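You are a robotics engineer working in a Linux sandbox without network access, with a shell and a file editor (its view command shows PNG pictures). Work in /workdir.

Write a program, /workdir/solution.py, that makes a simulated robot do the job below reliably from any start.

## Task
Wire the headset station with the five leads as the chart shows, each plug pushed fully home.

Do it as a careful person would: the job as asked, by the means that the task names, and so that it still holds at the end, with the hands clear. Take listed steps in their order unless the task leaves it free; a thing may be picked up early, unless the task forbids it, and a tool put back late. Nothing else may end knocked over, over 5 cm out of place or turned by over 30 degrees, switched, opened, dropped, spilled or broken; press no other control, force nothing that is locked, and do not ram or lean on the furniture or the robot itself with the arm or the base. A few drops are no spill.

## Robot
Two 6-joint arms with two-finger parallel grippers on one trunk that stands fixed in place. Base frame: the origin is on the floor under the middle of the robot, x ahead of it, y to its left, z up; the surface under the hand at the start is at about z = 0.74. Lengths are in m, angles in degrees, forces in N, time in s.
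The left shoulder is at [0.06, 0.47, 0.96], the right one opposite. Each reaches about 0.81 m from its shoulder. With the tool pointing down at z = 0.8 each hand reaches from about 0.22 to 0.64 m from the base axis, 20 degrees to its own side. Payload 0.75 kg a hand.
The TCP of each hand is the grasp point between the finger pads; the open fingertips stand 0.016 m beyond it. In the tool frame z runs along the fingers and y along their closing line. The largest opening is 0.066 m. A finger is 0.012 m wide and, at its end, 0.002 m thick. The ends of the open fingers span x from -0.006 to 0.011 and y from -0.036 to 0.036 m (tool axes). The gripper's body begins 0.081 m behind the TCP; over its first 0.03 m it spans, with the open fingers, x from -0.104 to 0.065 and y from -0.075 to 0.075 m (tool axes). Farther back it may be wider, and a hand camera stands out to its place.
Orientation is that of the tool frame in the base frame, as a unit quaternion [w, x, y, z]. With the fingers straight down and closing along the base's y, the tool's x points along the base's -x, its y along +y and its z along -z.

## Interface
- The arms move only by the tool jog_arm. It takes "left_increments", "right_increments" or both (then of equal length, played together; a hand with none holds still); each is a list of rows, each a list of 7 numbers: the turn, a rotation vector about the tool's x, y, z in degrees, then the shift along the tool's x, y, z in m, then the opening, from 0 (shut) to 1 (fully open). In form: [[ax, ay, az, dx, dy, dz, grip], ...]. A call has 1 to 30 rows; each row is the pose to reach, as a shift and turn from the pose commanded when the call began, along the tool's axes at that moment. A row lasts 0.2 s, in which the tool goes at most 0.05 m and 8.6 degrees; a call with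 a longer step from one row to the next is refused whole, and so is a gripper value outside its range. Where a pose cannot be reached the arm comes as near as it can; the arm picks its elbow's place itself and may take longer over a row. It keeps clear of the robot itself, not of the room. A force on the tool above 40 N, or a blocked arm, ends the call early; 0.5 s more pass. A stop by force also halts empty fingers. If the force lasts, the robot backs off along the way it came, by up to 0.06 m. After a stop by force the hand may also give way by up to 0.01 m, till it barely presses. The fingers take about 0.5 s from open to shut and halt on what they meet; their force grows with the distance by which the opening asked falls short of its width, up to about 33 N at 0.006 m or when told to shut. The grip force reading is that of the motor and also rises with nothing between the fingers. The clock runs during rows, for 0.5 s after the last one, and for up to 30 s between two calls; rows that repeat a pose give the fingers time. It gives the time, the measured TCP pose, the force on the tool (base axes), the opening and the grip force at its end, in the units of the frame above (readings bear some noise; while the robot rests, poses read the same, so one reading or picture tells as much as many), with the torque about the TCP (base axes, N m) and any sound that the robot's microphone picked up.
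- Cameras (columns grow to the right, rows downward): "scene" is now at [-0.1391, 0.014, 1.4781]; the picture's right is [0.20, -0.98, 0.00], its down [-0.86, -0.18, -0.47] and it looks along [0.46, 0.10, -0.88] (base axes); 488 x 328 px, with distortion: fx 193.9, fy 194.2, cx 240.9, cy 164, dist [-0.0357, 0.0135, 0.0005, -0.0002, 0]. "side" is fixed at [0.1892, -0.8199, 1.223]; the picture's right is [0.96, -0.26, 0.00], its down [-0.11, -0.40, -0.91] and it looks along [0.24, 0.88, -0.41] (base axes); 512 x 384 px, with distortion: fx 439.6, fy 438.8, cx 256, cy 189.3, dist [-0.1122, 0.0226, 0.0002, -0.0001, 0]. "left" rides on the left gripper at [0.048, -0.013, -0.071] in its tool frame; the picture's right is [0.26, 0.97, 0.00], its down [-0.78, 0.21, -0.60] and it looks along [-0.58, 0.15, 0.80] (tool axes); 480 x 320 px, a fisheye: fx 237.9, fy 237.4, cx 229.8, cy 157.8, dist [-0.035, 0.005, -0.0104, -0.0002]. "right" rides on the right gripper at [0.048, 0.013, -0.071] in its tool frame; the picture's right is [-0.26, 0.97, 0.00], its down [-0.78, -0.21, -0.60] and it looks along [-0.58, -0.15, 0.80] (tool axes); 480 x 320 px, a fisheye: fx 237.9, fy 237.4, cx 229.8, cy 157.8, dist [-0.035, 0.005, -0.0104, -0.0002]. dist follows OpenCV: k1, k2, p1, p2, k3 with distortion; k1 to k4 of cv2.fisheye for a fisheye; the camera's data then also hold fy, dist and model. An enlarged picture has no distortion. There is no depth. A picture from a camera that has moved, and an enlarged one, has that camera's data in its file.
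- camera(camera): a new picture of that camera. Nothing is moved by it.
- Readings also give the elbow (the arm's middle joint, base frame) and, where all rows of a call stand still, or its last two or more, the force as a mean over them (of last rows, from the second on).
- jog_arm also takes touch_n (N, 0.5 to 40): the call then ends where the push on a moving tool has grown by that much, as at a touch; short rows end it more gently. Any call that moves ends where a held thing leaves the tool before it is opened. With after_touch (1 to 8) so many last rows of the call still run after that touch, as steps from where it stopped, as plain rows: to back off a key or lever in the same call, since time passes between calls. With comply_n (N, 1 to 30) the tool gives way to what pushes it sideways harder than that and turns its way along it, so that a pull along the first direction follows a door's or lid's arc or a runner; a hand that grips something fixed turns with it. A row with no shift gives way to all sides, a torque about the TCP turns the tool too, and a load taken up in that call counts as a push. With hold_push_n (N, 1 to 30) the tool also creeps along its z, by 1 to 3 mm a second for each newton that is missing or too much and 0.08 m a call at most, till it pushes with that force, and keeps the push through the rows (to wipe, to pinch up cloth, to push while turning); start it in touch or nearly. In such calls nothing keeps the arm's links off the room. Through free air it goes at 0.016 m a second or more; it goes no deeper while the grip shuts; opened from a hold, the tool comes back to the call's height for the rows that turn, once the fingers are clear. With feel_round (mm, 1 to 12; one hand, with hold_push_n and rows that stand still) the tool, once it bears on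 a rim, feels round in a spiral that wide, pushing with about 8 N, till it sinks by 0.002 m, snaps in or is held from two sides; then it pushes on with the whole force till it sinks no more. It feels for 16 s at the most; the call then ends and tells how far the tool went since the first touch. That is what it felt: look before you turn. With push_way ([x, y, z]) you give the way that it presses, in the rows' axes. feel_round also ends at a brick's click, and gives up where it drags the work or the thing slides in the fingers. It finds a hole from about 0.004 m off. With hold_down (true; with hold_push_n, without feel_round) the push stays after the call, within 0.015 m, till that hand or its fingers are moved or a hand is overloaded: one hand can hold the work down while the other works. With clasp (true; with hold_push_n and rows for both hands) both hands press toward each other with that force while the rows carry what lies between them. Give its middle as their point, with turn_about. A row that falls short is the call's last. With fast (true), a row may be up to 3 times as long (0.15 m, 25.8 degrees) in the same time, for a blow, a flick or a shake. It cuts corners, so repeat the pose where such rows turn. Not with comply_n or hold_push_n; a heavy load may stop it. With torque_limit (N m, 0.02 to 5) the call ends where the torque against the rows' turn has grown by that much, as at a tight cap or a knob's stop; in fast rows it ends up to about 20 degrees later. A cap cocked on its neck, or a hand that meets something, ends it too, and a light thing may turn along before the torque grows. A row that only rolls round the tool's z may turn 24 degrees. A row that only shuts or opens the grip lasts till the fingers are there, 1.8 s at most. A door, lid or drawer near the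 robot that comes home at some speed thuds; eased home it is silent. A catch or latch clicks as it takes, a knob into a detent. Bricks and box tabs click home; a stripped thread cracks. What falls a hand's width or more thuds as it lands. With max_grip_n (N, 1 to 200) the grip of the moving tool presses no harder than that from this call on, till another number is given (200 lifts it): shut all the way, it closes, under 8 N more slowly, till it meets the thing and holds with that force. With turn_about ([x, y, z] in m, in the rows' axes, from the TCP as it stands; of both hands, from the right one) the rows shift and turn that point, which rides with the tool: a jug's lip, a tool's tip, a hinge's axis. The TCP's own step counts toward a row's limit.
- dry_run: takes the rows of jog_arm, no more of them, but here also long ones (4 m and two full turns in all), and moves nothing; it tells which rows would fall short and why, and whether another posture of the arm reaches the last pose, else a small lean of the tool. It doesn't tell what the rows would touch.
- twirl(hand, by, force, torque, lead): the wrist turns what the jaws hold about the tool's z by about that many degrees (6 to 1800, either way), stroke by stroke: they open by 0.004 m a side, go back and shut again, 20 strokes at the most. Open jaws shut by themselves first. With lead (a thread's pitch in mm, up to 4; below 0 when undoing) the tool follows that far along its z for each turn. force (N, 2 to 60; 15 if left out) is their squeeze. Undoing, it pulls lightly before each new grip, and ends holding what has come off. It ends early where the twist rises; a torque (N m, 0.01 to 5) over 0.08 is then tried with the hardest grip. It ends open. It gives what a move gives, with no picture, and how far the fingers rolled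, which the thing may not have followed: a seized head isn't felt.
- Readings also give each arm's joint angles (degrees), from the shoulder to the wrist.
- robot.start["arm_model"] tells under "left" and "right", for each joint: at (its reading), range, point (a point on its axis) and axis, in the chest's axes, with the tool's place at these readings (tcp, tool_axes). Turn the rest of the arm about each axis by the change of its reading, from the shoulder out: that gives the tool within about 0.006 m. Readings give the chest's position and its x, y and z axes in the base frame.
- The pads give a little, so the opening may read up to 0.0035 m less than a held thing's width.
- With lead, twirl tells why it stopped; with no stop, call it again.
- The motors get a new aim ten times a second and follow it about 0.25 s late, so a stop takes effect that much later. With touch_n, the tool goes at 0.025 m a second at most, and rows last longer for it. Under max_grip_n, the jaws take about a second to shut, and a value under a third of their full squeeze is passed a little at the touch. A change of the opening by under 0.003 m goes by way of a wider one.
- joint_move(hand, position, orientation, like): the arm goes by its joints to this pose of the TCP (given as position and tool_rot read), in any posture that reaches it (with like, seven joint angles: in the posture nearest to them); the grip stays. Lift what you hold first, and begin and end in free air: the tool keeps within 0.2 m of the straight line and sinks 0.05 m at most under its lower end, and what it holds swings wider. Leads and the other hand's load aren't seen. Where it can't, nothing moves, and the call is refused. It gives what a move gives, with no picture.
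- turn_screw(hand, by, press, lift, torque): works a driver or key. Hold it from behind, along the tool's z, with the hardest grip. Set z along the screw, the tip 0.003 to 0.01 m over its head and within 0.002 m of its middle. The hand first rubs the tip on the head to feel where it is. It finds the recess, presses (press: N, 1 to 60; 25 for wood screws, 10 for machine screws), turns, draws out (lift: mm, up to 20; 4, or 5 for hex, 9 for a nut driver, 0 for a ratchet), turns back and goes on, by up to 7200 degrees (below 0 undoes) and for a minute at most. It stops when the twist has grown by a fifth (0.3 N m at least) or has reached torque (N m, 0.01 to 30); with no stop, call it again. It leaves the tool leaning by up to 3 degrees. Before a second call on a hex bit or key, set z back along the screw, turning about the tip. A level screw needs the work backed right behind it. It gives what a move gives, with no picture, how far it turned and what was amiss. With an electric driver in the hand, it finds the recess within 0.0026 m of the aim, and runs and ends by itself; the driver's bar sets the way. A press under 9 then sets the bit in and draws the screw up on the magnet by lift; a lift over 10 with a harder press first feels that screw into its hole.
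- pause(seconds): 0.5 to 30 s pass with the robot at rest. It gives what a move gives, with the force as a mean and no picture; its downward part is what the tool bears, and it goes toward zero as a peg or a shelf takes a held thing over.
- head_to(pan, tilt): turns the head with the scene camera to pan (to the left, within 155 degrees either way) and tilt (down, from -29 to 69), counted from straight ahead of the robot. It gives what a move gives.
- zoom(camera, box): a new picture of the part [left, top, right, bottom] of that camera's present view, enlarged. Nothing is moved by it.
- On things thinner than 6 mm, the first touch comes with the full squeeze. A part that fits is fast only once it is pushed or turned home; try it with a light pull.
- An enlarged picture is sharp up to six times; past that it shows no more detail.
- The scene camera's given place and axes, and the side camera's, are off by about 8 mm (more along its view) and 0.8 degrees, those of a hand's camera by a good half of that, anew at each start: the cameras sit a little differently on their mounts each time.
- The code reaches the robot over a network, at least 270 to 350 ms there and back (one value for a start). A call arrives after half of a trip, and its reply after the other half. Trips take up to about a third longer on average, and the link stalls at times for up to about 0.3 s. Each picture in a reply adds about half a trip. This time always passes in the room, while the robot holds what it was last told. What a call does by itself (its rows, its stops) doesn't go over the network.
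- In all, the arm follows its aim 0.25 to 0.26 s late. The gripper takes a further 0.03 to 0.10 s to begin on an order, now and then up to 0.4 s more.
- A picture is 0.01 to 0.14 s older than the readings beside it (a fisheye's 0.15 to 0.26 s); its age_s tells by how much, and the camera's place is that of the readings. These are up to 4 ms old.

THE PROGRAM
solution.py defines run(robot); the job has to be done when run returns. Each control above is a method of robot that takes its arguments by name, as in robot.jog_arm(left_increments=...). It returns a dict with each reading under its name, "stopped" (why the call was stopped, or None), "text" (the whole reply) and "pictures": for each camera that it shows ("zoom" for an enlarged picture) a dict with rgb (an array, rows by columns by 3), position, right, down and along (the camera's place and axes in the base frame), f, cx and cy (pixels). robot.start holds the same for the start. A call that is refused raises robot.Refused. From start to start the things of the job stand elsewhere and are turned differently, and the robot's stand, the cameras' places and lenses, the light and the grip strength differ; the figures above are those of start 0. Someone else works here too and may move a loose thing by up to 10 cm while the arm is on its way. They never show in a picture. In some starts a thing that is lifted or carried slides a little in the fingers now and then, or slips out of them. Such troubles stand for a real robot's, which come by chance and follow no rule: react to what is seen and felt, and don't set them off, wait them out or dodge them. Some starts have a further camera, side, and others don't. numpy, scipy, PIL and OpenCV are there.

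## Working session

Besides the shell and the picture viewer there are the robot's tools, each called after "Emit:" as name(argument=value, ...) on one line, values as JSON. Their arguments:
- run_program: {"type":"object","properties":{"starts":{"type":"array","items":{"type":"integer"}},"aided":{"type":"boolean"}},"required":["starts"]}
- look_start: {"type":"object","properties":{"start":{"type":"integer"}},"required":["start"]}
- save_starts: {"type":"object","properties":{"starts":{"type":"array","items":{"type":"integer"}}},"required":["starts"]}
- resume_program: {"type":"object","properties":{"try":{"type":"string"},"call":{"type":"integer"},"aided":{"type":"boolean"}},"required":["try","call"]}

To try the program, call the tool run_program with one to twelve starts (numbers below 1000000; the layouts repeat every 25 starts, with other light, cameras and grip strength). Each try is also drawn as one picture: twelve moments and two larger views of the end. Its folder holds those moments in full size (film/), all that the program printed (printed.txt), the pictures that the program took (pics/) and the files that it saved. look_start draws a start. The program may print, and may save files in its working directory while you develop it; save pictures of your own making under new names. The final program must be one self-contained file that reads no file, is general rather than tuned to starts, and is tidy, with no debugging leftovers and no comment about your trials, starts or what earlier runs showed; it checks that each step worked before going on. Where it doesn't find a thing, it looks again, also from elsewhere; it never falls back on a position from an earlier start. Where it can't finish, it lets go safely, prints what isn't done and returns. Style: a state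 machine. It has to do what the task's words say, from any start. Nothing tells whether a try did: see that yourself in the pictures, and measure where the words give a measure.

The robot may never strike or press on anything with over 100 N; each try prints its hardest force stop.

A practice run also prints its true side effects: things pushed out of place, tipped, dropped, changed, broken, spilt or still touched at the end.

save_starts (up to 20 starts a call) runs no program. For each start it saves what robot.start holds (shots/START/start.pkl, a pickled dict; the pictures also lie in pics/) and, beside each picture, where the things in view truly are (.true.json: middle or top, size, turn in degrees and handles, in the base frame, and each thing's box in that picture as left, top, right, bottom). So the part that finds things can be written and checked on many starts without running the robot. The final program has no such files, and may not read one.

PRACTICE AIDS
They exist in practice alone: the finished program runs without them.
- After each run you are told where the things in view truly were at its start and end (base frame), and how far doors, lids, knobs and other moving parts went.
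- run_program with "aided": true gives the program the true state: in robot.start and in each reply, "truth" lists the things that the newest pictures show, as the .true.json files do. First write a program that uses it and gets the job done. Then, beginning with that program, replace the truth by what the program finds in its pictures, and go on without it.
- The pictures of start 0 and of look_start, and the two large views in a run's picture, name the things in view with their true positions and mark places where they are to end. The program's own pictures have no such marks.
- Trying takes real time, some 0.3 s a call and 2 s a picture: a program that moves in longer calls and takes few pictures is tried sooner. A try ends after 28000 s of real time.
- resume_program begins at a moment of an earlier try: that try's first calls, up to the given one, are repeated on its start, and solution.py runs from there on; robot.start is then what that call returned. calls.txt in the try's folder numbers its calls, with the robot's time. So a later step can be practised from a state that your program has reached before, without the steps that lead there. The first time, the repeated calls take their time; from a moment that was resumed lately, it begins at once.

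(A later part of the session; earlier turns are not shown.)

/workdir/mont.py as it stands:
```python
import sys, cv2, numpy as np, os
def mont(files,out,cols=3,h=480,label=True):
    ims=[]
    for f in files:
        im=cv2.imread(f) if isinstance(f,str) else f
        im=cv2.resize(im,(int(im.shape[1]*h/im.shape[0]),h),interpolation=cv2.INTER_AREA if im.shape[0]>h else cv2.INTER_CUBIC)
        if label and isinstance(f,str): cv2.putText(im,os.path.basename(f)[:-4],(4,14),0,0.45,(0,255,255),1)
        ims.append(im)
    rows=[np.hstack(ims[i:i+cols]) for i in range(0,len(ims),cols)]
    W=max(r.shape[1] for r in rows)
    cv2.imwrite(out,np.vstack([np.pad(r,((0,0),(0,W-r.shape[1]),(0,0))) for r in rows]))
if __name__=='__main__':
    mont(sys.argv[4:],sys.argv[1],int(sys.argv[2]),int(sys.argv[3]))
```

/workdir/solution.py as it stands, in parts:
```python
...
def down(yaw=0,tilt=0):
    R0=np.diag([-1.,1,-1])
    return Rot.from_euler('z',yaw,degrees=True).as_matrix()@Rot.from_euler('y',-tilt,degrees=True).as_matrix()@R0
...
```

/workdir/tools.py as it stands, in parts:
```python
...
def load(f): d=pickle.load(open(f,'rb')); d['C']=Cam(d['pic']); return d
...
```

View /workdir/tmp/a.png

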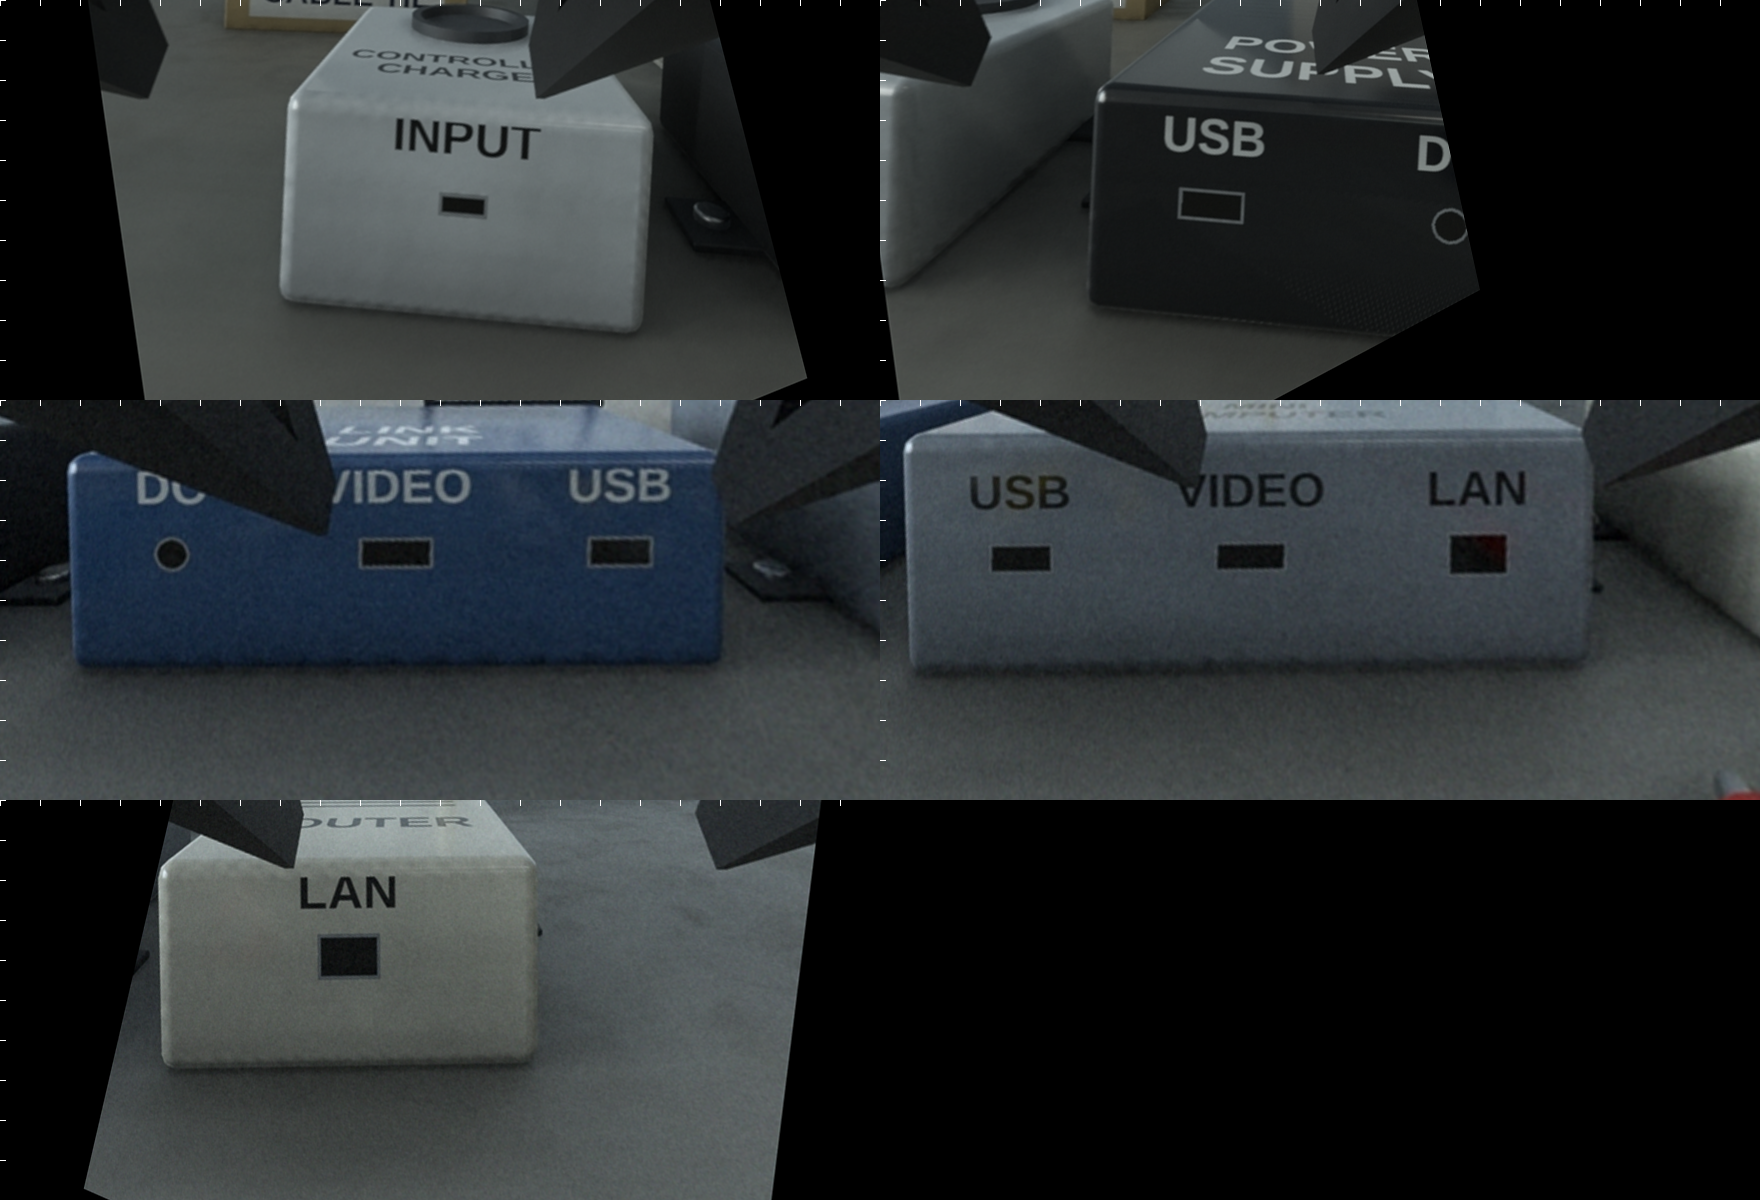

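```bash
cd /workdir; cat > src/10_geometry.py <<'EOF'
# ---------------------------------------------------------------------------------------------
# Poses: 4 x 4 matrices, lengths in metres
# ---------------------------------------------------------------------------------------------

def pose(position=(0, 0, 0), rotation=None):
    matrix = np.eye(4)
    matrix[:3, 3] = position
    if rotation is not None:
        matrix[:3, :3] = rotation
    return matrix


def turn(axis, degrees):
    return Rotation.from_euler(axis, degrees, degrees=True).as_matrix()


def inverse(matrix):
    return pose(-matrix[:3, :3].T @ matrix[:3, 3], matrix[:3, :3].T)


def apply(matrix, points):
    return np.asarray(points, float) @ matrix[:3, :3].T + matrix[:3, 3]


def step_of(matrix):
    """A pose as six numbers: its shift, then its rotation vector in radians."""
    return np.concatenate([matrix[:3, 3], Rotation.from_matrix(matrix[:3, :3]).as_rotvec()])


def pose_of(step):
    return pose(step[:3], Rotation.from_rotvec(step[3:]).as_matrix())


def unit(vectors):
    vectors = np.asarray(vectors, float)
    return vectors / np.maximum(np.linalg.norm(vectors, axis=-1, keepdims=True), 1e-12)


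def heading(matrix):
    """The direction of a pose's x axis seen from above, in degrees."""
    return math.degrees(math.atan2(matrix[1, 0], matrix[0, 0]))


def wrapped(degrees):
    return (degrees + 180.0) % 360.0 - 180.0


def spread(millimetres, degrees):
    """Standard deviations of a pose step, from shifts in mm and turns in degrees."""
    return np.concatenate([np.broadcast_to(millimetres, 3) * MM, np.radians(np.broadcast_to(degrees, 3))])


EOF
cat > src/20_view.py <<'EOF'
# ---------------------------------------------------------------------------------------------
# Pictures, and fitting a model's edges to them
# ---------------------------------------------------------------------------------------------

class View:
    """An enlarged picture. Points are given to it in its own frame: right, down, along."""

    def __init__(self, picture):
        self.rgb = np.asarray(picture["rgb"], np.float32)
        self.f, self.centre = float(picture["f"]), np.array([picture["cx"], picture["cy"]], float)
        u, _, vt = np.linalg.svd(np.array([picture["right"], picture["down"], picture["along"]], float).T)
        self.pose = pose(picture["position"], u @ vt)
        self.height, self.width = self.rgb.shape[:2]
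        self.smooth = cv2.GaussianBlur(self.rgb, (0, 0), 0.9)
        self.grey = self.smooth.mean(axis=2)
        self.hidden = np.zeros((self.height, self.width), np.uint8)

    def project(self, points):
        return self.f * points[..., :2] / np.maximum(points[..., 2:], 1e-3) + self.centre

    def ray(self, pixels):
        flat = (np.asarray(pixels, float) - self.centre) / self.f
        return np.concatenate([flat, np.ones(flat.shape[:-1] + (1,))], axis=-1)

    def hull(self, points):
        """The indices of those points that make their outline."""
        return cv2.convexHull(self.project(points).astype(np.float32), returnPoints=False)[:, 0]

    def covered(self, solids, margin=0):
        """A mask of what the convex solids cover, widened by a margin in pixels."""
        mask = np.zeros_like(self.hidden)
        for points in solids:
            corners = np.round(np.clip(self.project(points)[self.hull(points)], -2e4, 2e4)).astype(np.int32)
            cv2.fillConvexPoly(mask, corners, 1)
            if margin >= 1:
                cv2.polylines(mask, [corners], True, 1, int(2 * margin))
        return mask

    def visible(self, pixels, hidden=None):
        hidden = self.hidden if hidden is None else hidden
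        u, v = np.round(np.clip(pixels, -1e4, 1e4)).astype(int).reshape(-1, 2).T
        inside = (u >= 3) & (v >= 3) & (u < self.width - 3) & (v < self.height - 3)
        inside[inside] = hidden[v[inside], u[inside]] == 0
        return inside.reshape(pixels.shape[:-1])


def sample(image, pixels):
    grid = np.asarray(pixels, np.float32)
    return cv2.remap(image, grid[..., 0], grid[..., 1], cv2.INTER_LINEAR, borderMode=cv2.BORDER_REPLICATE)


@dataclass
class Edges:
    """Points on a model's edges, each with the edge's direction and a direction across it."""
    points: np.ndarray
    along: np.ndarray
    across: np.ndarray
    sign: np.ndarray      # 1 or -1: the picture's value rises or falls across the edge; 0: either
    weight: np.ndarray

    def only(self, keep):
        return Edges(*(part[keep] for part in vars(self).values()))

    @staticmethod
    def join(parts):
        return Edges(*(np.concatenate(column) for column in zip(*(vars(part).values() for part in parts))))

    @staticmethod
    def around(corners, spacing, across, sign, weight=1.0):
        """The edges of a closed polygon; across(points, along) tells the way across each."""
        sides = np.roll(corners, -1, axis=0) - corners
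        ends = np.cumsum(np.linalg.norm(sides, axis=1))
        marks = np.arange(spacing / 2, max(ends[-1], spacing), spacing)
        side = np.minimum(np.searchsorted(ends, marks), len(ends) - 1)
        along = unit(sides[side])
        points = corners[side] + sides[side] - along * (ends[side] - marks)[:, None]
        ones = np.ones(len(points))
        return Edges(points, along, across(points, along), sign * ones, weight * ones)


@dataclass
class Fit:
    pose: np.ndarray      # the model in the view's frame
    share: float          # of the edge points in view, the share that lies on an edge
    count: int            # how many those are
    sigma: np.ndarray     # how well the picture alone fixes the pose


def seek_edges(view, image, placed, edges, reach):
    """Looks across each edge for the picture's own. Returns pixels, normals, offsets and contrasts."""
    points = apply(placed, edges.points)
    pixels = view.project(points)
    tangent = unit(view.project(points + 1e-4 * edges.along @ placed[:3, :3].T) - pixels)
    normal = tangent[:, ::-1] * [1, -1]
    side = view.project(points + 1e-4 * edges.across @ placed[:3, :3].T) - pixels
    normal *= np.where((normal * side).sum(axis=1) < 0, -1, 1)[:, None]
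    steps = np.arange(-math.ceil(reach) - 2, math.ceil(reach) + 3)
    line = pixels[:, None] + steps[None, :, None] * normal[:, None]
    profile = sum(sample(image, line + shift * tangent[:, None]) for shift in (-2, 0, 2)) / 3
    slope = (profile[:, 2:] - profile[:, :-2]) / 2
    if slope.ndim == 3:
        signed = slope[..., 0] * edges.sign[:, None]
        either = np.linalg.norm(slope, axis=2)
        slope = np.where(edges.sign[:, None] == 0, either, np.where(signed > 0, either, 0))
    else:
        slope = np.where(edges.sign[:, None] == 0, np.abs(slope), slope * edges.sign[:, None])
    before, here, after, offsets = slope[:, :-2], slope[:, 1:-1], slope[:, 2:], steps[2:-2]
    peaks = (here >= before) & (here > after) & view.visible(line[:, 2:-2])
    score = np.where(peaks, np.maximum(here, 0), 0) * np.exp(-0.5 * (offsets / (0.7 * reach)) ** 2)
    rows, best = np.arange(len(score)), score.argmax(axis=1)
    before, here, after = before[rows, best], here[rows, best], after[rows, best]
    fine = 0.5 * (before - after) / np.minimum(before - 2 * here + after, -1e-6)
    return pixels, normal, offsets[best] + np.clip(fine, -1, 1), np.where(score[rows, best] > 0, here, 0)


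def fit_edges(view, image, model, start, expected, sigma, reaches):
    """Moves a model from a start onto the picture's edges, drawn toward an expected pose.

    model(pose) gives its Edges; sigma is the doubt of the expected pose in the model's own axes;
    reaches are how far to look in each round, in metres at the model.
    """
    placed, fit = start, Fit(start, 0.0, 0, np.full(6, np.inf))
    for reach in reaches:
        edges = model(placed)
        edges = edges.only(view.visible(view.project(apply(placed, edges.points))))
        if len(edges.points) < 12:
            return Fit(placed, 0.0, 0, np.full(6, np.inf))
        scale = view.f / np.median(apply(placed, edges.points)[:, 2])
        reach = max(reach * scale, 2.5)
        pixels, normal, offset, contrast = seek_edges(view, image, placed, edges, reach)
        targets = pixels + normal * offset[:, None]
        typical = max(np.percentile(contrast, 70), 1.0)
        trust = edges.weight * np.clip(contrast / (0.4 * typical), 0, 1) ** 2
        for tolerance in (0.6 * reach, 0.35 * reach, 0.25 * reach):
            points = apply(placed, edges.points)
            error = ((targets - view.project(points)) * normal).sum(axis=1)
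            weight = trust / (1 + (error / max(tolerance, 0.7)) ** 2) ** 2
            depth = points[:, 2:]
            pull = view.f / depth * np.hstack([normal, -(normal * points[:, :2]).sum(axis=1, keepdims=True) / depth])
            pull = pull @ placed[:3, :3]
            jacobian = np.hstack([pull, np.cross(edges.points, pull)])
            information = jacobian.T @ (jacobian * weight[:, None]) / EDGE_NOISE ** 2
            drift = step_of(inverse(expected) @ placed)
            gradient = jacobian.T @ (weight * error) / EDGE_NOISE ** 2 - drift / sigma ** 2
            placed = placed @ pose_of(np.linalg.solve(information + np.diag(sigma ** -2.0), gradient))
        error = ((targets - view.project(apply(placed, edges.points))) * normal).sum(axis=1)
        good = (np.abs(error) < max(1.2, 0.15 * MM * scale)) & (contrast > 0.2 * typical)
        covariance = np.linalg.inv(information + np.diag(spread(1000, 180) ** -2.0))
        fit = Fit(placed, float(np.average(good, weights=edges.weight)), int(good.sum()), np.sqrt(np.diag(covariance)))
    return fit


EOF
python3 - <<'EOF'
g=open('/workdir/tmp/glyphs.txt').read().replace('-0,','0,').replace(',-0 ',',0 ')
open('/workdir/tmp/glyphs.txt','w').write(g)
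EOF
cat > src/00_head.py <<'EOF'
import math
from dataclasses import dataclass, field

import cv2
import numpy as np
from scipy.spatial.transform import Rotation

MM = 0.001
EDGE_NOISE = 2.0      # pixels; generous, as neighbouring edge points err together

EOF
cat > src/25_glyphs.py <<EOF
# The capitals of the socket labels: their advance and outlines, in hundredths of their height.
GLYPHS = {
$(cat tmp/glyphs.txt)
}


EOF
cat > facecal.py <<'EOF'
import glob,pickle,sys
for f in ['00_head','10_geometry','20_view','25_glyphs']: exec(open(f'/workdir/src/{f}.py').read())
from scipy.optimize import least_squares
from mont import mont
np.set_printoptions(precision=3,suppress=True,linewidth=160)
# device: ink sign, ports (label,y,w,h)
DEV={'charger':(-1,[('INPUT',0,9.6,4.0)]),'psu':(1,[('USB',26,13.4,5.9),('DC',-26,6.5,0)]),'link':(1,[('DC',52,6.5,0),('VIDEO',0,15.4,5.9),('USB',-52,13.4,5.9)]),
'mini':(-1,[('USB',53.5,13.4,5.9),('VIDEO',0,15.4,5.9),('LAN',-53.5,13,9.3)]),'router':(-1,[('LAN',0,13,9.3)])}
Y0={'charger':0.308,'psu':0.166,'link':-0.013,'mini':-0.217,'router':-0.392}
def letters(text):
    x=0;out=[]
    for i,ch in enumerate(text):
        adv,s=GLYPHS[ch]
        for k,p in enumerate(s.split('|')):
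            q=np.array([[float(v) for v in xy.split(',')] for xy in p.split()])+[x,0]
            a=cv2.contourArea(q.astype(np.float32),oriented=True)
            if (a>0)!=(k==0): q=q[::-1]
            out.append((i,q))
        x+=adv
    return [(i,(q-[x/2,0])/100) for i,q in out]
def init(dev):
    return [dict(y=y,z=0,w=w,h=h,ly=y,lz=12,sx=7.9,sz=7.9,**{f'k{i}':0 for i in range(1,len(l)-1)}) for l,y,w,h in DEV[dev][1]]
def polys(dev,par):
    ink=DEV[dev][0]; out=[]
    for (l,_,_,h0),p in zip(DEV[dev][1],par):
        for i,q in letters(l): out.append((np.c_[q[:,0]*p['sx']-p['ly']+p.get(f'k{i}',0),q[:,1]*p['sz']+p['lz']],ink))
        if h0: q=np.array([[-1,-1],[1,-1],[1,1],[-1,1]])*[p['w']/2,p['h']/2]
        else: a=np.arange(24)*np.pi/12; q=np.c_[np.cos(a),np.sin(a)]*p['w']/2
        out.append((q+[-p['y'],p['z']],-1))
    return out
def to3(q): return np.c_[0*q[:,0],-q[:,0],q[:,1]]*MM
def edges(dev,par,ref=None):
    E=[];keys=[]
    for n,(q,s) in enumerate(polys(dev,par)):
        c=to3(q)
        if ref is None:
            L=np.linalg.norm(np.roll(c,-1,0)-c,axis=1); ends=np.cumsum(L); m=np.arange(0.25e-3,ends[-1],0.5e-3); sd=np.searchsorted(ends,m); fr=1-(ends[sd]-m)/L[sd]
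            keys.append((sd,fr))
        else: sd,fr=ref[n]
        d=(np.roll(c,-1,0)-c)[sd]; al=unit(d); o=np.ones(len(sd))
        E.append(Edges(c[sd]+d*fr[:,None],al,np.cross([-1,0,0],al),s*o,o))
    return Edges.join(E),keys
def coarse(view,T,dev,par):
    px=2.5; W,H=600,300
    X,Z=np.meshgrid((np.arange(W)-W/2)/px,(H/2-np.arange(H))/px)
    uv=view.project(apply(T,np.stack([0*X,-X,Z],-1)*MM)); M=view.visible(uv).astype(np.float32)
    g=sample(view.grey,uv); d=cv2.GaussianBlur(g,(0,0),1.5)-cv2.GaussianBlur(g,(0,0),4); F=d/np.sqrt(cv2.GaussianBlur(d*d,(0,0),8)+2)*M
    best=(-1,)
    for s in np.exp(np.arange(-0.3,0.31,0.04)):
        for r in (-6,-3,0,3,6):
            t=np.zeros((140,440),np.float32); R=turn('z',r)[:2,:2]
            for sg in (1,-1):
                ps=[np.round(((q@R.T)*s*px*[1,-1]+[220,90])*16).astype(np.int32) for q,g_ in polys(dev,par) if g_==sg]
                if ps: m=np.zeros(t.shape,np.uint8); cv2.fillPoly(m,ps,255,cv2.LINE_AA,4); t+=sg*m/255
            t=cv2.GaussianBlur(t,(0,0),1.5)-cv2.GaussianBlur(t,(0,0),4)
            sc=cv2.matchTemplate(F,t,cv2.TM_CCORR)/np.sqrt(cv2.matchTemplate(M,t*t,cv2.TM_CCORR)+5)/s
            _,v,_,(u,w)=cv2.minMaxLoc(sc)
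            if v>best[0]: best=(v,s,r,X[w+90,u+220],Z[w+90,u+220])
    v,s,r,x,z=best
    return pose(apply(T,np.array([0,-x,z])*MM)/s,T[:3,:3]@turn('x',-r)),best
if __name__=='__main__':
  ims=[]; RES={}
  for dev,keys in [('charger',['_in_']),('psu',['pusb','pdc']),('link',['ldc','lvid','lusb']),('mini',['musb','mvid','mlan']),('router',['rlan'])]:
    fs=[f for f in sorted(glob.glob('runs/005_start0/v/*.pkl')) if any(k in f for k in keys)]
    fs+=[glob.glob(f'runs/004_start0/v/{i:03d}*.pkl')[0] for i in {'charger':[8,9],'psu':[11],'link':[14],'mini':[17,18],'router':[20]}[dev]]
    par=init(dev); V=[];T=[]
    for f in fs:
        v=View(pickle.load(open(f,'rb'))['pic']); T0=inverse(v.pose)@pose([0.545,Y0[dev],0.766])
        T1,b=coarse(v,T0,dev,par); E,_=edges(dev,par)
        r=fit_edges(v,v.grey,lambda p:E,T1,T1,spread(10,5),np.array([1.5,1.2,1,0.8,0.6,0.5,0.4])*MM)
        if r.share>0.4: V.append(v);T.append(r.pose)
        else: print('drop',f[-22:],r.share,b)
    names=[(i,k) for i,p in enumerate(par) for k in p if not(k=='h' and p['h']==0)]
    for it in range(4):
        E,ref=edges(dev,par); obs=[]
        for v,t in zip(V,T):
            pix,n,off,c=seek_edges(v,v.grey,t,E,max(2.5,0.5*MM*v.f/t[2,3])); ok=v.visible(pix)&(c>0.3*np.percentile(c[v.visible(pix)],70))
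            obs.append((pix+n*off[:,None],n,ok))
        def unpack(x):
            p=[dict(q) for q in par]
            for (i,k),val in zip(names,x): p[i][k]=val
            return p,[t@pose_of(x[len(names)+6*j:][:6]*spread(1,1)) for j,t in enumerate(T)]
        def res(x):
            p,Ts=unpack(x); e,_=edges(dev,p,ref)
            r=[((tg-v.project(apply(t,e.points)))*n).sum(1)[ok] for v,t,(tg,n,ok) in zip(V,Ts,obs)]
            g=[np.mean([q['y'] for q in p]),np.mean([q['z'] for q in p]),(np.mean([q['sz'] for q in p])-7.9) if dev!='link' else p[0]['y']-p[2]['y']-104]
            return np.concatenate(r+[np.array(g)*1])
        s=least_squares(res,np.r_[[par[i][k] for i,k in names],np.zeros(6*len(V))],loss='soft_l1',f_scale=0.5)
        par,T=unpack(s.x)
    print(dev,len(V),'rms',np.sqrt(np.median(s.fun**2)))
    for l,p in zip(DEV[dev][1],par): print('  ',l[0],{k:round(float(v),2) for k,v in p.items()})
    print('   base poses',[np.round(step_of(v.pose@t)/spread(1,1),1).tolist() for v,t in zip(V,T)][:3])
    RES[dev]=(par,V,T)
    acc=[];ms=[]
    X,Z=np.meshgrid((np.arange(900)-450)/5,(175-np.arange(350))/5)
    for v,t in zip(V,T):
        uv=v.project(apply(t,np.stack([0*X,-X,Z],-1)*MM)); a=sample(v.rgb,uv); a[~v.visible(uv)]=np.nan; acc.append(a)
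    im=np.nan_to_num(np.nanmedian(acc,0)); im=np.clip(im*1.5,0,255).astype(np.uint8)[...,::-1].copy()
    for k in range(0,900,25): im[172:178,k]=(0,255,255)
    for k in range(0,350,25): im[k,447:453]=(0,255,255)
    ims.append(im)
  mont(ims,'tmp/a.png',2,350); pickle.dump({d:(r[0],r[2]) for d,r in RES.items()},open('tmp/facecal.pkl','wb'))
EOF
time python3 -W ignore facecal.py
```

```text
Traceback (most recent call last):
  File "/workdir/facecal.py", line 69, in <module>
    T1,b=coarse(v,T0,dev,par); E,_=edges(dev,par)
         ~~~~~~^^^^^^^^^^^^^^
  File "/workdir/facecal.py", line 54, in coarse
    if ps: m=np.zeros(t.shape,np.uint8); cv2.fillPoly(m,ps,255,cv2.LINE_AA,4); t+=sg*m/255
                                                                                  ~~^~
OverflowError: Python integer -1 out of bounds for uint8

real	0m0.580s
user	0m0.528s
sys	0m0.123s
```

View /workdir/tmp/a.png

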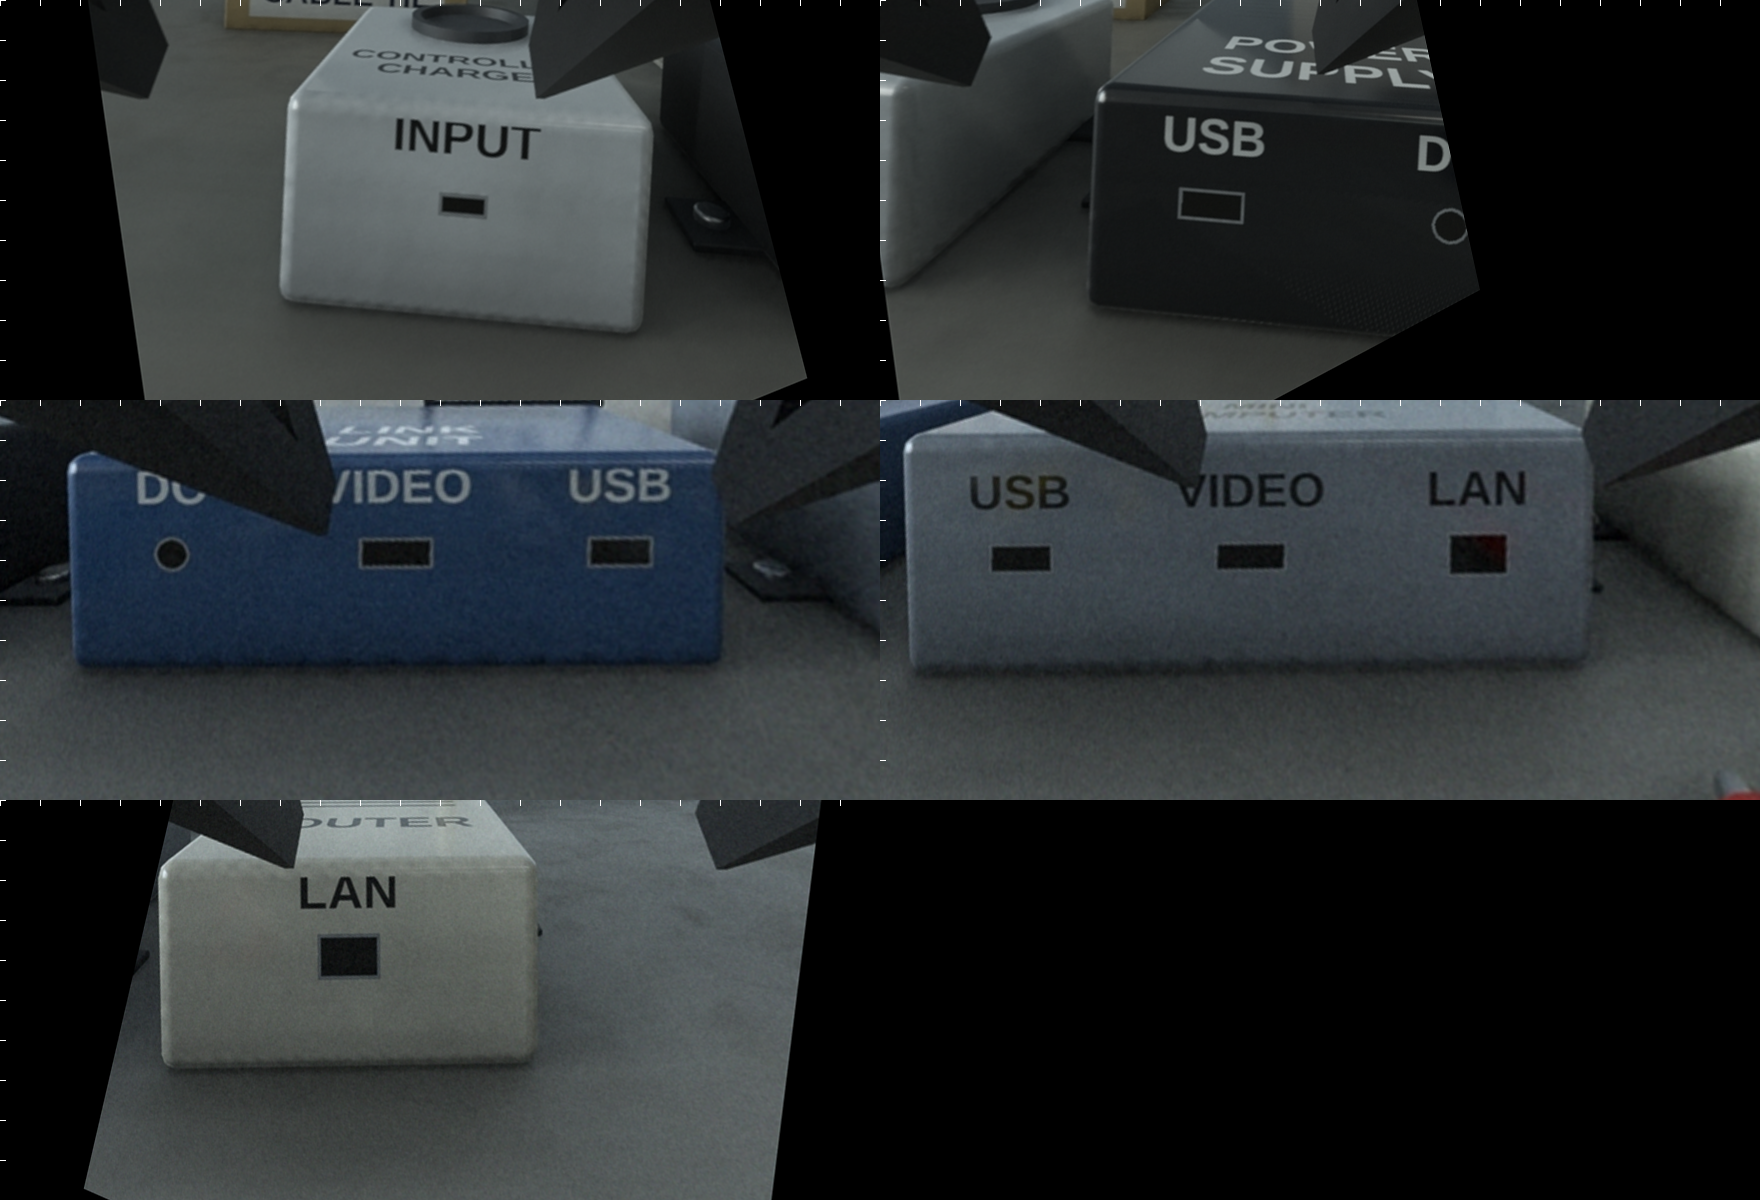

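```bash
cd /workdir; sed -i 's|t+=sg\*m/255|t+=m/255*sg|; s|mont(ims,.tmp/a.png.,2,350)|mont(ims,"tmp/a.png",2,280)|' facecal.py; time python3 -W ignore facecal.py
```

```text
charger 5 rms 0.1708634928998771
   INPUT {'y': -0.0, 'z': 0.0, 'w': 10.58, 'h': 3.88, 'ly': 0.11, 'lz': 12.62, 'sx': 8.48, 'sz': 7.9, 'k1': 0.14, 'k2': 0.02, 'k3': 0.11}
   base poses [[547.4, 300.9, 761.0, 2.8, 0.4, -3.8], [547.5, 302.3, 759.0, 2.8, 0.9, -3.3], [546.8, 297.2, 758.0, 2.8, 0.2, -3.2]]
psu 7 rms 0.23111648441427216
   USB {'y': 27.26, 'z': 0.06, 'w': 13.74, 'h': 5.74, 'ly': 27.51, 'lz': 11.93, 'sx': 7.93, 'sz': 7.89, 'k1': 0.03}
   DC {'y': -27.26, 'z': -0.06, 'w': 6.6, 'h': 0.0, 'ly': -27.02, 'lz': 11.85, 'sx': 8.02, 'sz': 7.91}
   base poses [[537.6, 162.1, 763.7, 2.8, 0.7, -2.6], [538.3, 164.3, 762.8, 3.1, 0.5, -2.5], [537.7, 159.8, 760.6, 2.8, -0.2, -2.8]]
link 10 rms 0.19719345524304918
   DC {'y': 52.0, 'z': 0.12, 'w': 6.54, 'h': 0.0, 'ly': 52.28, 'lz': 11.85, 'sx': 7.9, 'sz': 7.55}
   VIDEO {'y': 0.0, 'z': -0.01, 'w': 15.65, 'h': 5.66, 'ly': 0.14, 'lz': 11.73, 'sx': 7.9, 'sz': 7.53, 'k1': -0.01, 'k2': -0.02, 'k3': 0.0}
   USB {'y': -52.0, 'z': -0.11, 'w': 13.64, 'h': 5.7, 'ly': -51.94, 'lz': 11.59, 'sx': 7.89, 'sz': 7.58, 'k1': 0.06}
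   base poses [[533.9, -11.3, 761.7, 3.2, 0.6, -2.2], [535.0, -10.0, 761.2, 3.5, 0.3, -1.6], [534.3, -13.4, 758.8, 3.1, -0.3, -2.2]]
mini 11 rms 0.12410275751048817
   USB {'y': 54.09, 'z': 0.02, 'w': 13.69, 'h': 5.79, 'ly': 54.33, 'lz': 11.79, 'sx': 7.86, 'sz': 7.83, 'k1': 0.03}
   VIDEO {'y': -0.01, 'z': -0.04, 'w': 15.67, 'h': 5.75, 'ly': 0.05, 'lz': 11.75, 'sx': 7.88, 'sz': 7.82, 'k1': -0.01, 'k2': -0.03, 'k3': 0.01}
   LAN {'y': -54.08, 'z': 0.02, 'w': 13.45, 'h': 9.2, 'ly': -53.91, 'lz': 11.61, 'sx': 8.12, 'sz': 8.05, 'k1': 0.05}
   base poses [[540.9, -203.5, 775.4, -0.4, -0.6, 1.3], [540.8, -203.2, 774.5, -0.4, -0.5, 0.4], [539.5, -199.2, 773.6, 0.2, -0.2, 0.7]]
router 4 rms 0.11271050148780717
   LAN {'y': -0.0, 'z': -0.0, 'w': 13.96, 'h': 9.69, 'ly': 0.15, 'lz': 12.15, 'sx': 8.36, 'sz': 7.9, 'k1': 0.04}
   base poses [[546.9, -369.0, 773.5, -0.2, -2.3, 1.3], [546.9, -369.3, 771.5, -0.3, -1.6, 1.2], [545.7, -365.8, 771.3, 0.3, -1.3, 1.8]]
real	0m50.888s
user	1m1.918s
sys	0m0.913s
```

View /workdir/tmp/a.png

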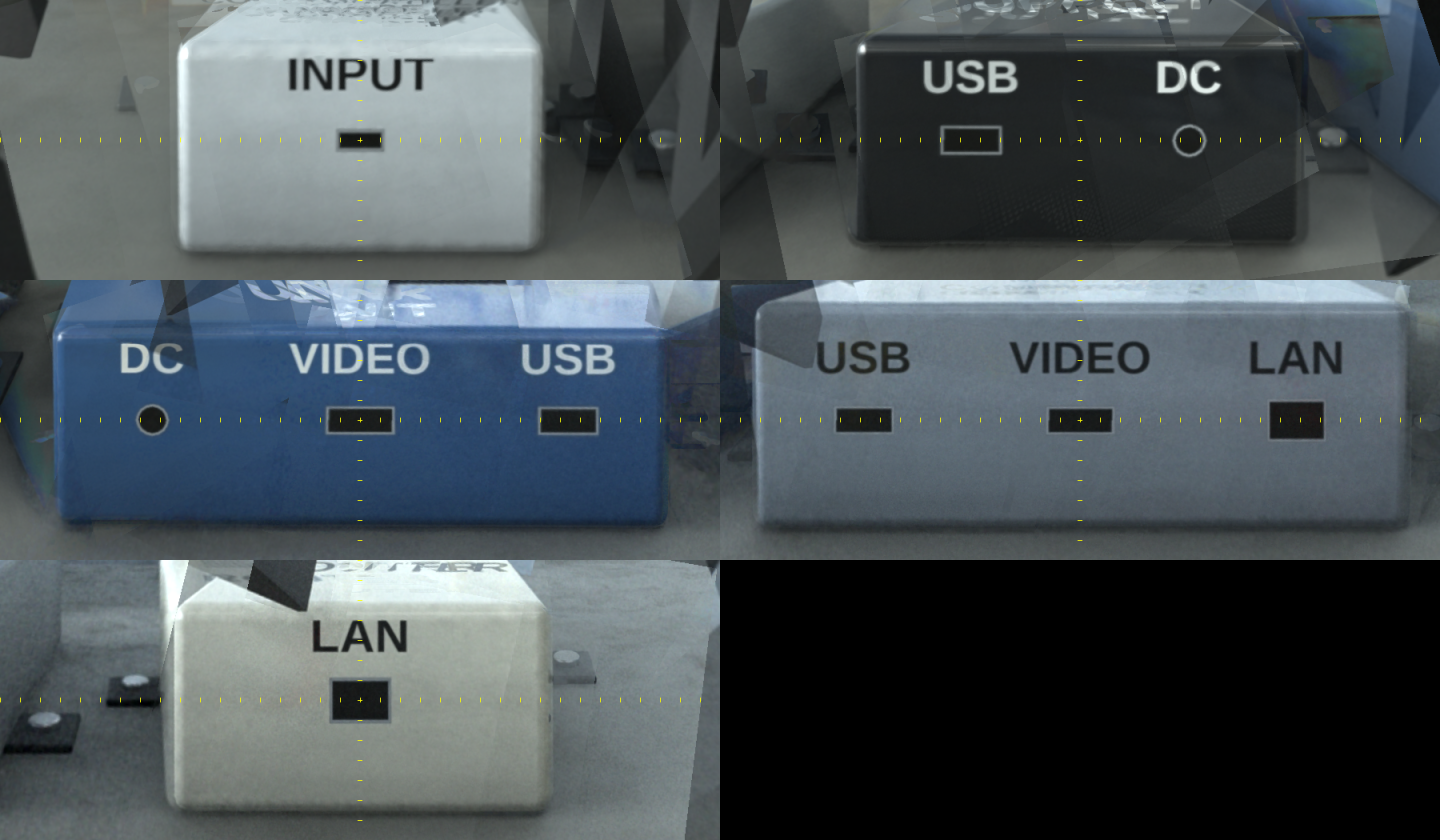

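```bash
cd /workdir
cat > kin_test.py <<'EOF'
import glob,pickle
for f in ['00_head','10_geometry']: exec(open(f'/workdir/src/{f}.py').read())
np.set_printoptions(precision=4,suppress=True,linewidth=160)
def fk(m,q,chest):
    T=np.eye(4)
    for a,p,d in zip(m['axis'],m['point'],np.array(q)-m['at']):
        if np.linalg.norm(a)<.5: continue
        R=Rotation.from_rotvec(unit(a)*np.radians(d)).as_matrix(); T=T@pose(np.array(p)-R@p,R)
    return pose(chest)@T@pose(m['tcp'],np.array(m['tool_axes']).T)
def ideal(q,sg):
    q=np.array(q,float)
    T=pose([0.06,0.47*sg,0.96],turn('z',-sg*q[0]))@pose(rotation=turn('y',q[1]))@pose([0.06,0,0.3],turn('y',q[3]-90))
    T=T@pose([0.3,0,0],turn('x',-sg*q[4]))@pose(rotation=turn('y',q[5]))@pose([0.2,0,0],turn('x',-sg*q[6]))
    return T@pose(rotation=np.array([[0,0,1],[0,1,0],[-1,0,0]]))
for run,s in (('005_start0',0),('006_start18',18)):
  st=pickle.load(open(f'shots/{s}/start.pkl','rb'))
  for f in sorted(glob.glob(f'runs/{run}/v/*.pkl'))[3::4]:
    r=pickle.load(open(f,'rb'))['read']
    h='left' if 'left' in f else 'right'
    q=r[h+'_tool_rot']; M=pose(r[h+'_position'],Rotation.from_quat(q[1:]+q[:1]).as_matrix())
    print(h,r[h+'_joint angles'],r['chest position'],step_of(inverse(M)@fk(st['arm_model'][h],r[h+'_joint angles'],r['chest position']))/spread(1,1),step_of(inverse(M)@ideal(r[h+'_joint angles'],1 if h=='left' else -1))/spread(1,1))
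EOF
python3 kin_test.py | sed 's/\([0-9]\.[0-9]\)[0-9]*/\1/g; s/  */ /g'
```

```text
left [42.7, 38.0, 0.0, 99.4, -69.8, 33.5, 108.4] [0.0, -0.0, 0.9] [-0.5 -0.3 -0.0 0.0 -0.0 0.0] [-0.3 -0.3 0.4 0.0 0.0 0.1]
left [45.3, 36.8, 0.0, 93.9, -71.5, 38.7, 104.9] [0.0, -0.0, 0.9] [-0.1 -0.2 -0.1 0.0 0.0 -0.0] [ 0.0 -0.2 0.4 0.0 0.0 0.0]
left [45.3, 39.6, 0.0, 90.1, -74.9, 23.2, 92.2] [0.0, -0.0, 0.9] [-0.2 -0.3 0.0 -0.0 0.0 -0.0] [-0.0 -0.2 0.6 -0.0 0.0 0.0]
right [52.7, 46.4, 0.0, 83.0, -58.7, 38.3, 96.3] [0.0, -0.0, 0.9] [-0.2 -0.3 -0.2 -0.0 -0.0 0.0] [-0.1 0.0 0.4 -0.0 0.0 0.0]
right [44.9, 33.8, 0.0, 105.0, -81.7, 31.7, 114.5] [0.0, -0.0, 0.9] [-0.1 -0.4 -0.1 -0.1 0.0 0.1 ] [-0.0 -0.0 0.5 -0.1 0.0 0.0]
right [26.3, 25.4, 0.0, 123.3, -168.5, 15.4, 171.7] [0.0, -0.0, 0.9] [ 0.3 -0.0 -0.0 0.0 -0.0 0.0] [ 0.3 0.0 0.6 0.0 -0.0 -0.0 ]
right [15.5, 24.2, 0.0, 130.7, -141.2, 20.4, 155.9] [0.0, -0.0, 0.9] [ 0.0 -0.3 0.1 0.0 -0.0 -0.0] [ 0.0 -0.0 0.8 0.0 0.0 -0.0]
left [25.2, 34.2, 0.0, 94.3, 0.6, 51.2, 15.0] [-0.0, 0.0, 0.9] [-0.3 0.2 -0.4 0.0 -0.1 -0.0] [-0.6 -0.0 -0.0 0.0 -0.1 -0.0]
left [41.2, 43.8, 0.0, 83.1, -38.0, 42.2, 79.1] [-0.0, 0.0, 0.9] [0.1 0.2 0.4 0.0 0.0 0.0] [ 0.1 -0.1 0.8 0.0 0.0 0.0]
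left [33.3, 45.5, 0.0, 76.4, -6.6, 24.1, 3.3] [-0.0, 0.0, 0.9] [ 0.9 -0.1 0.3 0.0 0.0 -0.0] [ 0.5 -0.1 1.0 0.0 0.1 0.0]
right [42.4, 43.8, 0.0, 74.4, -0.1, 60.9, 42.2] [-0.0, 0.0, 0.9] [-0.1 -0.0 0.3 -0.0 0.0 0.0 ] [-0.2 -0.0 0.8 -0.0 0.0 -0.0]
right [23.4, 20.7, 0.0, 131.1, -92.2, 9.0, 108.6] [-0.0, 0.0, 0.9] [ 0.5 0.1 0.2 -0.0 0.0 -0.0 ] [ 0.3 0.1 0.5 -0.0 0.1 -0.0]
```

```bash
cd /workdir; cat > src/15_kinematics.py <<'EOF'
# ---------------------------------------------------------------------------------------------
# The arms' kinematics. Joints, in degrees: base, shoulder, elbow, forearm roll, wrist, wrist roll
# ---------------------------------------------------------------------------------------------

SIDE = {"left": 1, "right": -1}
UPPER_ARM, FOREARM, HAND_LENGTH = np.array([0.06, 0.0, 0.30]), 0.30, 0.1995
TOOL_AXES = np.array([[0, 0, 1], [0, 1, 0], [-1, 0, 0]], float)


def shoulder(side):
    return np.array([0.06, 0.47 * SIDE[side], 0.96])


def forward(side, joints):
    sign = SIDE[side]
    upper = pose(shoulder(side), turn("ZY", [-sign * joints[0], joints[1]]))
    lower = upper @ pose(UPPER_ARM, turn("y", joints[2] - 90))
    wrist = lower @ pose([FOREARM, 0, 0], turn("XYX", [-sign * joints[3], joints[4], -sign * joints[5]]))
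    return wrist @ pose([HAND_LENGTH, 0, 0], TOOL_AXES)


def backward(side, tool):
    """The joints for a tool pose, with the elbow up and the wrist bent down."""
    sign = SIDE[side]
    x, y, z = tool[:3, 3] - HAND_LENGTH * tool[:3, 2] - shoulder(side)
    upper, span = np.linalg.norm(UPPER_ARM), math.sqrt(x * x + y * y + z * z)
    offset = math.degrees(math.atan2(UPPER_ARM[0], UPPER_ARM[2]))

    def angle(a, b, opposite):
        return math.degrees(math.acos(min(1.0, max(-1.0, (a * a + b * b - opposite ** 2) / (2 * a * b)))))

    base = math.degrees(math.atan2(y, x))
    lift = math.degrees(math.atan2(math.hypot(x, y), z)) - angle(upper, span, FOREARM) - offset
    elbow = 180 - angle(upper, FOREARM, span) + offset
    rest = turn("ZY", [base, lift + elbow - 90]).T @ tool[:3, :3] @ TOOL_AXES.T
    bend = math.degrees(math.acos(min(1.0, max(-1.0, rest[0, 0]))))
    roll = math.degrees(math.atan2(rest[1, 0], -rest[2, 0]))
    spin = math.degrees(math.atan2(rest[0, 1], rest[0, 2]))
    return np.array([-sign * base, lift, elbow, -sign * roll, bend, -sign * spin])


def aim(position, yaw=0.0, tilt=0.0):
    """A tool pose: fingers down, leaning ahead by tilt, closing across the direction yaw."""
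    return pose(position, turn("ZY", [yaw, -tilt]) @ np.diag([-1.0, 1.0, -1.0]))


EOF
cat > xlib2.py <<'EOF'
import pickle, os, time, sys
np.set_printoptions(precision=2,suppress=True,linewidth=200)
class X:
    def __init__(s,robot):
        s.robot=robot; s.r=robot.start; s.g={'left':1,'right':1}; s.log=[]
        s.cmd={h:s.meas(h) for h in ('left','right')}; s.n=0
    def meas(s,h):
        q=s.r[h+'_tool_rot']; return pose(s.r[h+'_position'],Rotation.from_quat(q[1:]+q[:1]).as_matrix())
    def q(s,h): return backward(h,s.meas(h))
    def rec(s,h,tag):
        s.log.append(dict(tag=tag,h=h,t=s.r['clock'],cmd=s.cmd[h].copy(),meas=s.meas(h),qc=backward(h,s.cmd[h]),q=s.q(h),F=s.r[h+'_wrist_force'],M=s.r[h+'_moment'],w=s.r[h+'_width']))
    def play(s,h,poses,g=None,tag='',**kw):
        if g is not None: s.g[h]=g
        while poses:
            part,poses=poses[:30],poses[30:]; rows=[]
            for p in part:
                d=step_of(inverse(s.cmd[h])@p); rows.append([float(a) for a in np.r_[np.degrees(d[3:]),d[:3],s.g[h]]])
            s.r=s.robot.jog_arm(**{h+'_increments':rows},**kw); s.cmd[h]=part[-1]
            extra=[l for l in s.r['text'].split('\n') if not l.startswith(('left_','right_','chest','head','clock','left joints','right joints','stops so'))]
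            if extra: print('  >>',tag,extra)
            if 'now the measured' in s.r['text'] or 'out of reach' in s.r['text']: s.cmd[h]=s.meas(h); break
        s.rec(h,tag); return s.r
    def line(s,a,b,v=0.03,w=7):
        d=step_of(inverse(a)@b); n=int(max(1,np.ceil(np.linalg.norm(d[:3])/v),np.ceil(np.degrees(np.linalg.norm(d[3:]))/w)))
        return [a@pose_of(d*k/n) for k in range(1,n+1)]
    def go(s,h,T,g=None,hold=0,v=0.03,tag='',**kw): return s.play(h,s.line(s.cmd[h],T,v)+[T]*hold,g,tag,**kw)
    def goq(s,h,q,n=1,hold=0,tag='',**kw):
        q0=backward(h,s.cmd[h]); P=[forward(h,q0+(q-q0)*k/n) for k in range(1,n+1)]
        return s.play(h,P+[P[-1]]*hold,tag=tag,**kw)
    def pause(s,h,t,tag='pause'): s.r=s.robot.pause(seconds=t); s.rec(h,tag)
    def show(s,h,tag=''):
        l=s.log[-1]; print(tag,l['t'],'p',l['meas'][:3,3]*1000,'e_mm',(l['meas']-l['cmd'])[:3,3]*1000,'eq',l['qc']-l['q'],'F',l['F'],'w',l['w'],s.r[h+'_grasp_force'])
    def zoom(s,cam,box,tag=''):
        r=s.robot.zoom(camera=cam,box=[float(b) for b in box]); p=r['pictures']['zoom']
        s.n+=1; os.makedirs('v',exist_ok=True); s.truth=r.get('truth')
        pickle.dump(dict(pic=p,cam=cam,truth=r.get('truth'),log=s.log[-1] if s.log else None,read={k:v for k,v in s.r.items() if k!='pictures'}),open(f'v/{s.n:03d}_{cam}{tag}.pkl','wb'))
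        cv2.imwrite(f'v/{s.n:03d}_{cam}{tag}.png',p['rgb'][:,:,::-1]); return p
    def campose(s,h):
        sg=SIDE[h]; M=np.array([[0.26*sg,0.97,0],[-0.78,0.21*sg,-0.6],[-0.58,0.15*sg,0.8]]).T; u,_,vt=np.linalg.svd(M)
        return s.meas(h)@pose([0.048,-0.013*sg,-0.071],u@vt)
    def look(s,h,P,size,tag=''):
        q=apply(inverse(s.campose(h)),P); r=np.hypot(q[0],q[1]); t=np.arctan2(r,q[2]); td=t*(1-0.035*t**2+0.005*t**4-0.0104*t**6)
        u,v=229.8+237.9*td*q[0]/r,157.8+237.4*td*q[1]/r; u=np.clip(u,size/2,480-size/2); v=np.clip(v,size/2,320-size/2)
        return s.zoom(h,[u-size/2,v-size/2,u+size/2,v+size/2],tag)
    def save(s): pickle.dump(s.log,open('log.pkl','wb'))
EOF
cat > exp.py <<'EOF'
def run(robot):
    x=X(robot); t0=time.time()
    x.go('right',aim([0.25,-0.45,1.0],0,10)); x.go('left',aim([0.25,0.45,1.0],0,10))
    for h,y in (('left',0.17),('right',-0.02)):
        c=backward(h,aim([0.48,y,0.80],0,25)); x.go(h,forward(h,c)); x.show(h)
        for k in list(range(1,9))+list(range(7,-9,-1))+list(range(-7,1)):
            x.goq(h,c+0.2*k*np.array([1,-1,-1,1,1,1]),hold=1,tag='ramp')
        for j in range(6):
            for a in (3,-3):
                d=np.zeros(6); d[j]=a*(0.7 if j<3 else 1.3)
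                x.goq(h,c+d,n=3,tag='out'); x.goq(h,c,n=3,hold=2,tag=f'j{j}{a}')
                x.look(h,[0.54,y,0.77],200,f'_j{j}')
        x.go(h,aim([0.25,0.45*SIDE[h],1.0],0,10))
    for h in SIDE:
        x.go(h,aim([0.36,0.3*SIDE[h],0.87],0,0))
        for g in (1,0.5,0.25,0): x.go(h,x.cmd[h],g=g,hold=4); x.zoom(h,[90,20,370,300],f'_g{g}')
    x.save(); print(time.time()-t0)
EOF
cat > mkexp.sh <<'EOF'
cat src/00_head.py src/10_geometry.py src/15_kinematics.py $* xlib2.py exp.py > solution.py
EOF
sh mkexp.sh; python3 -c "
from solution import *
for s in SIDE:
  for q in ([42,38,99,-69,33,108],[15,24,130,-141,20,155],[-10,30,70,20,60,-100]): print(backward(s,forward(s,q)))
print(backward('left',aim([0.3844, 0.1642, 0.9697])))"
```

```text
[ 42.  38.  99. -69.  33. 108.]
[  15.   24.  130. -141.   20.  155.]
[ -10.   30.   70.   20.   60. -100.]
[ 42.  38.  99. -69.  33. 108.]
[  15.   24.  130. -141.   20.  155.]
[ -10.   30.   70.   20.   60. -100.]
[43.31 18.31 82.59 -0.   79.1  43.31]
```

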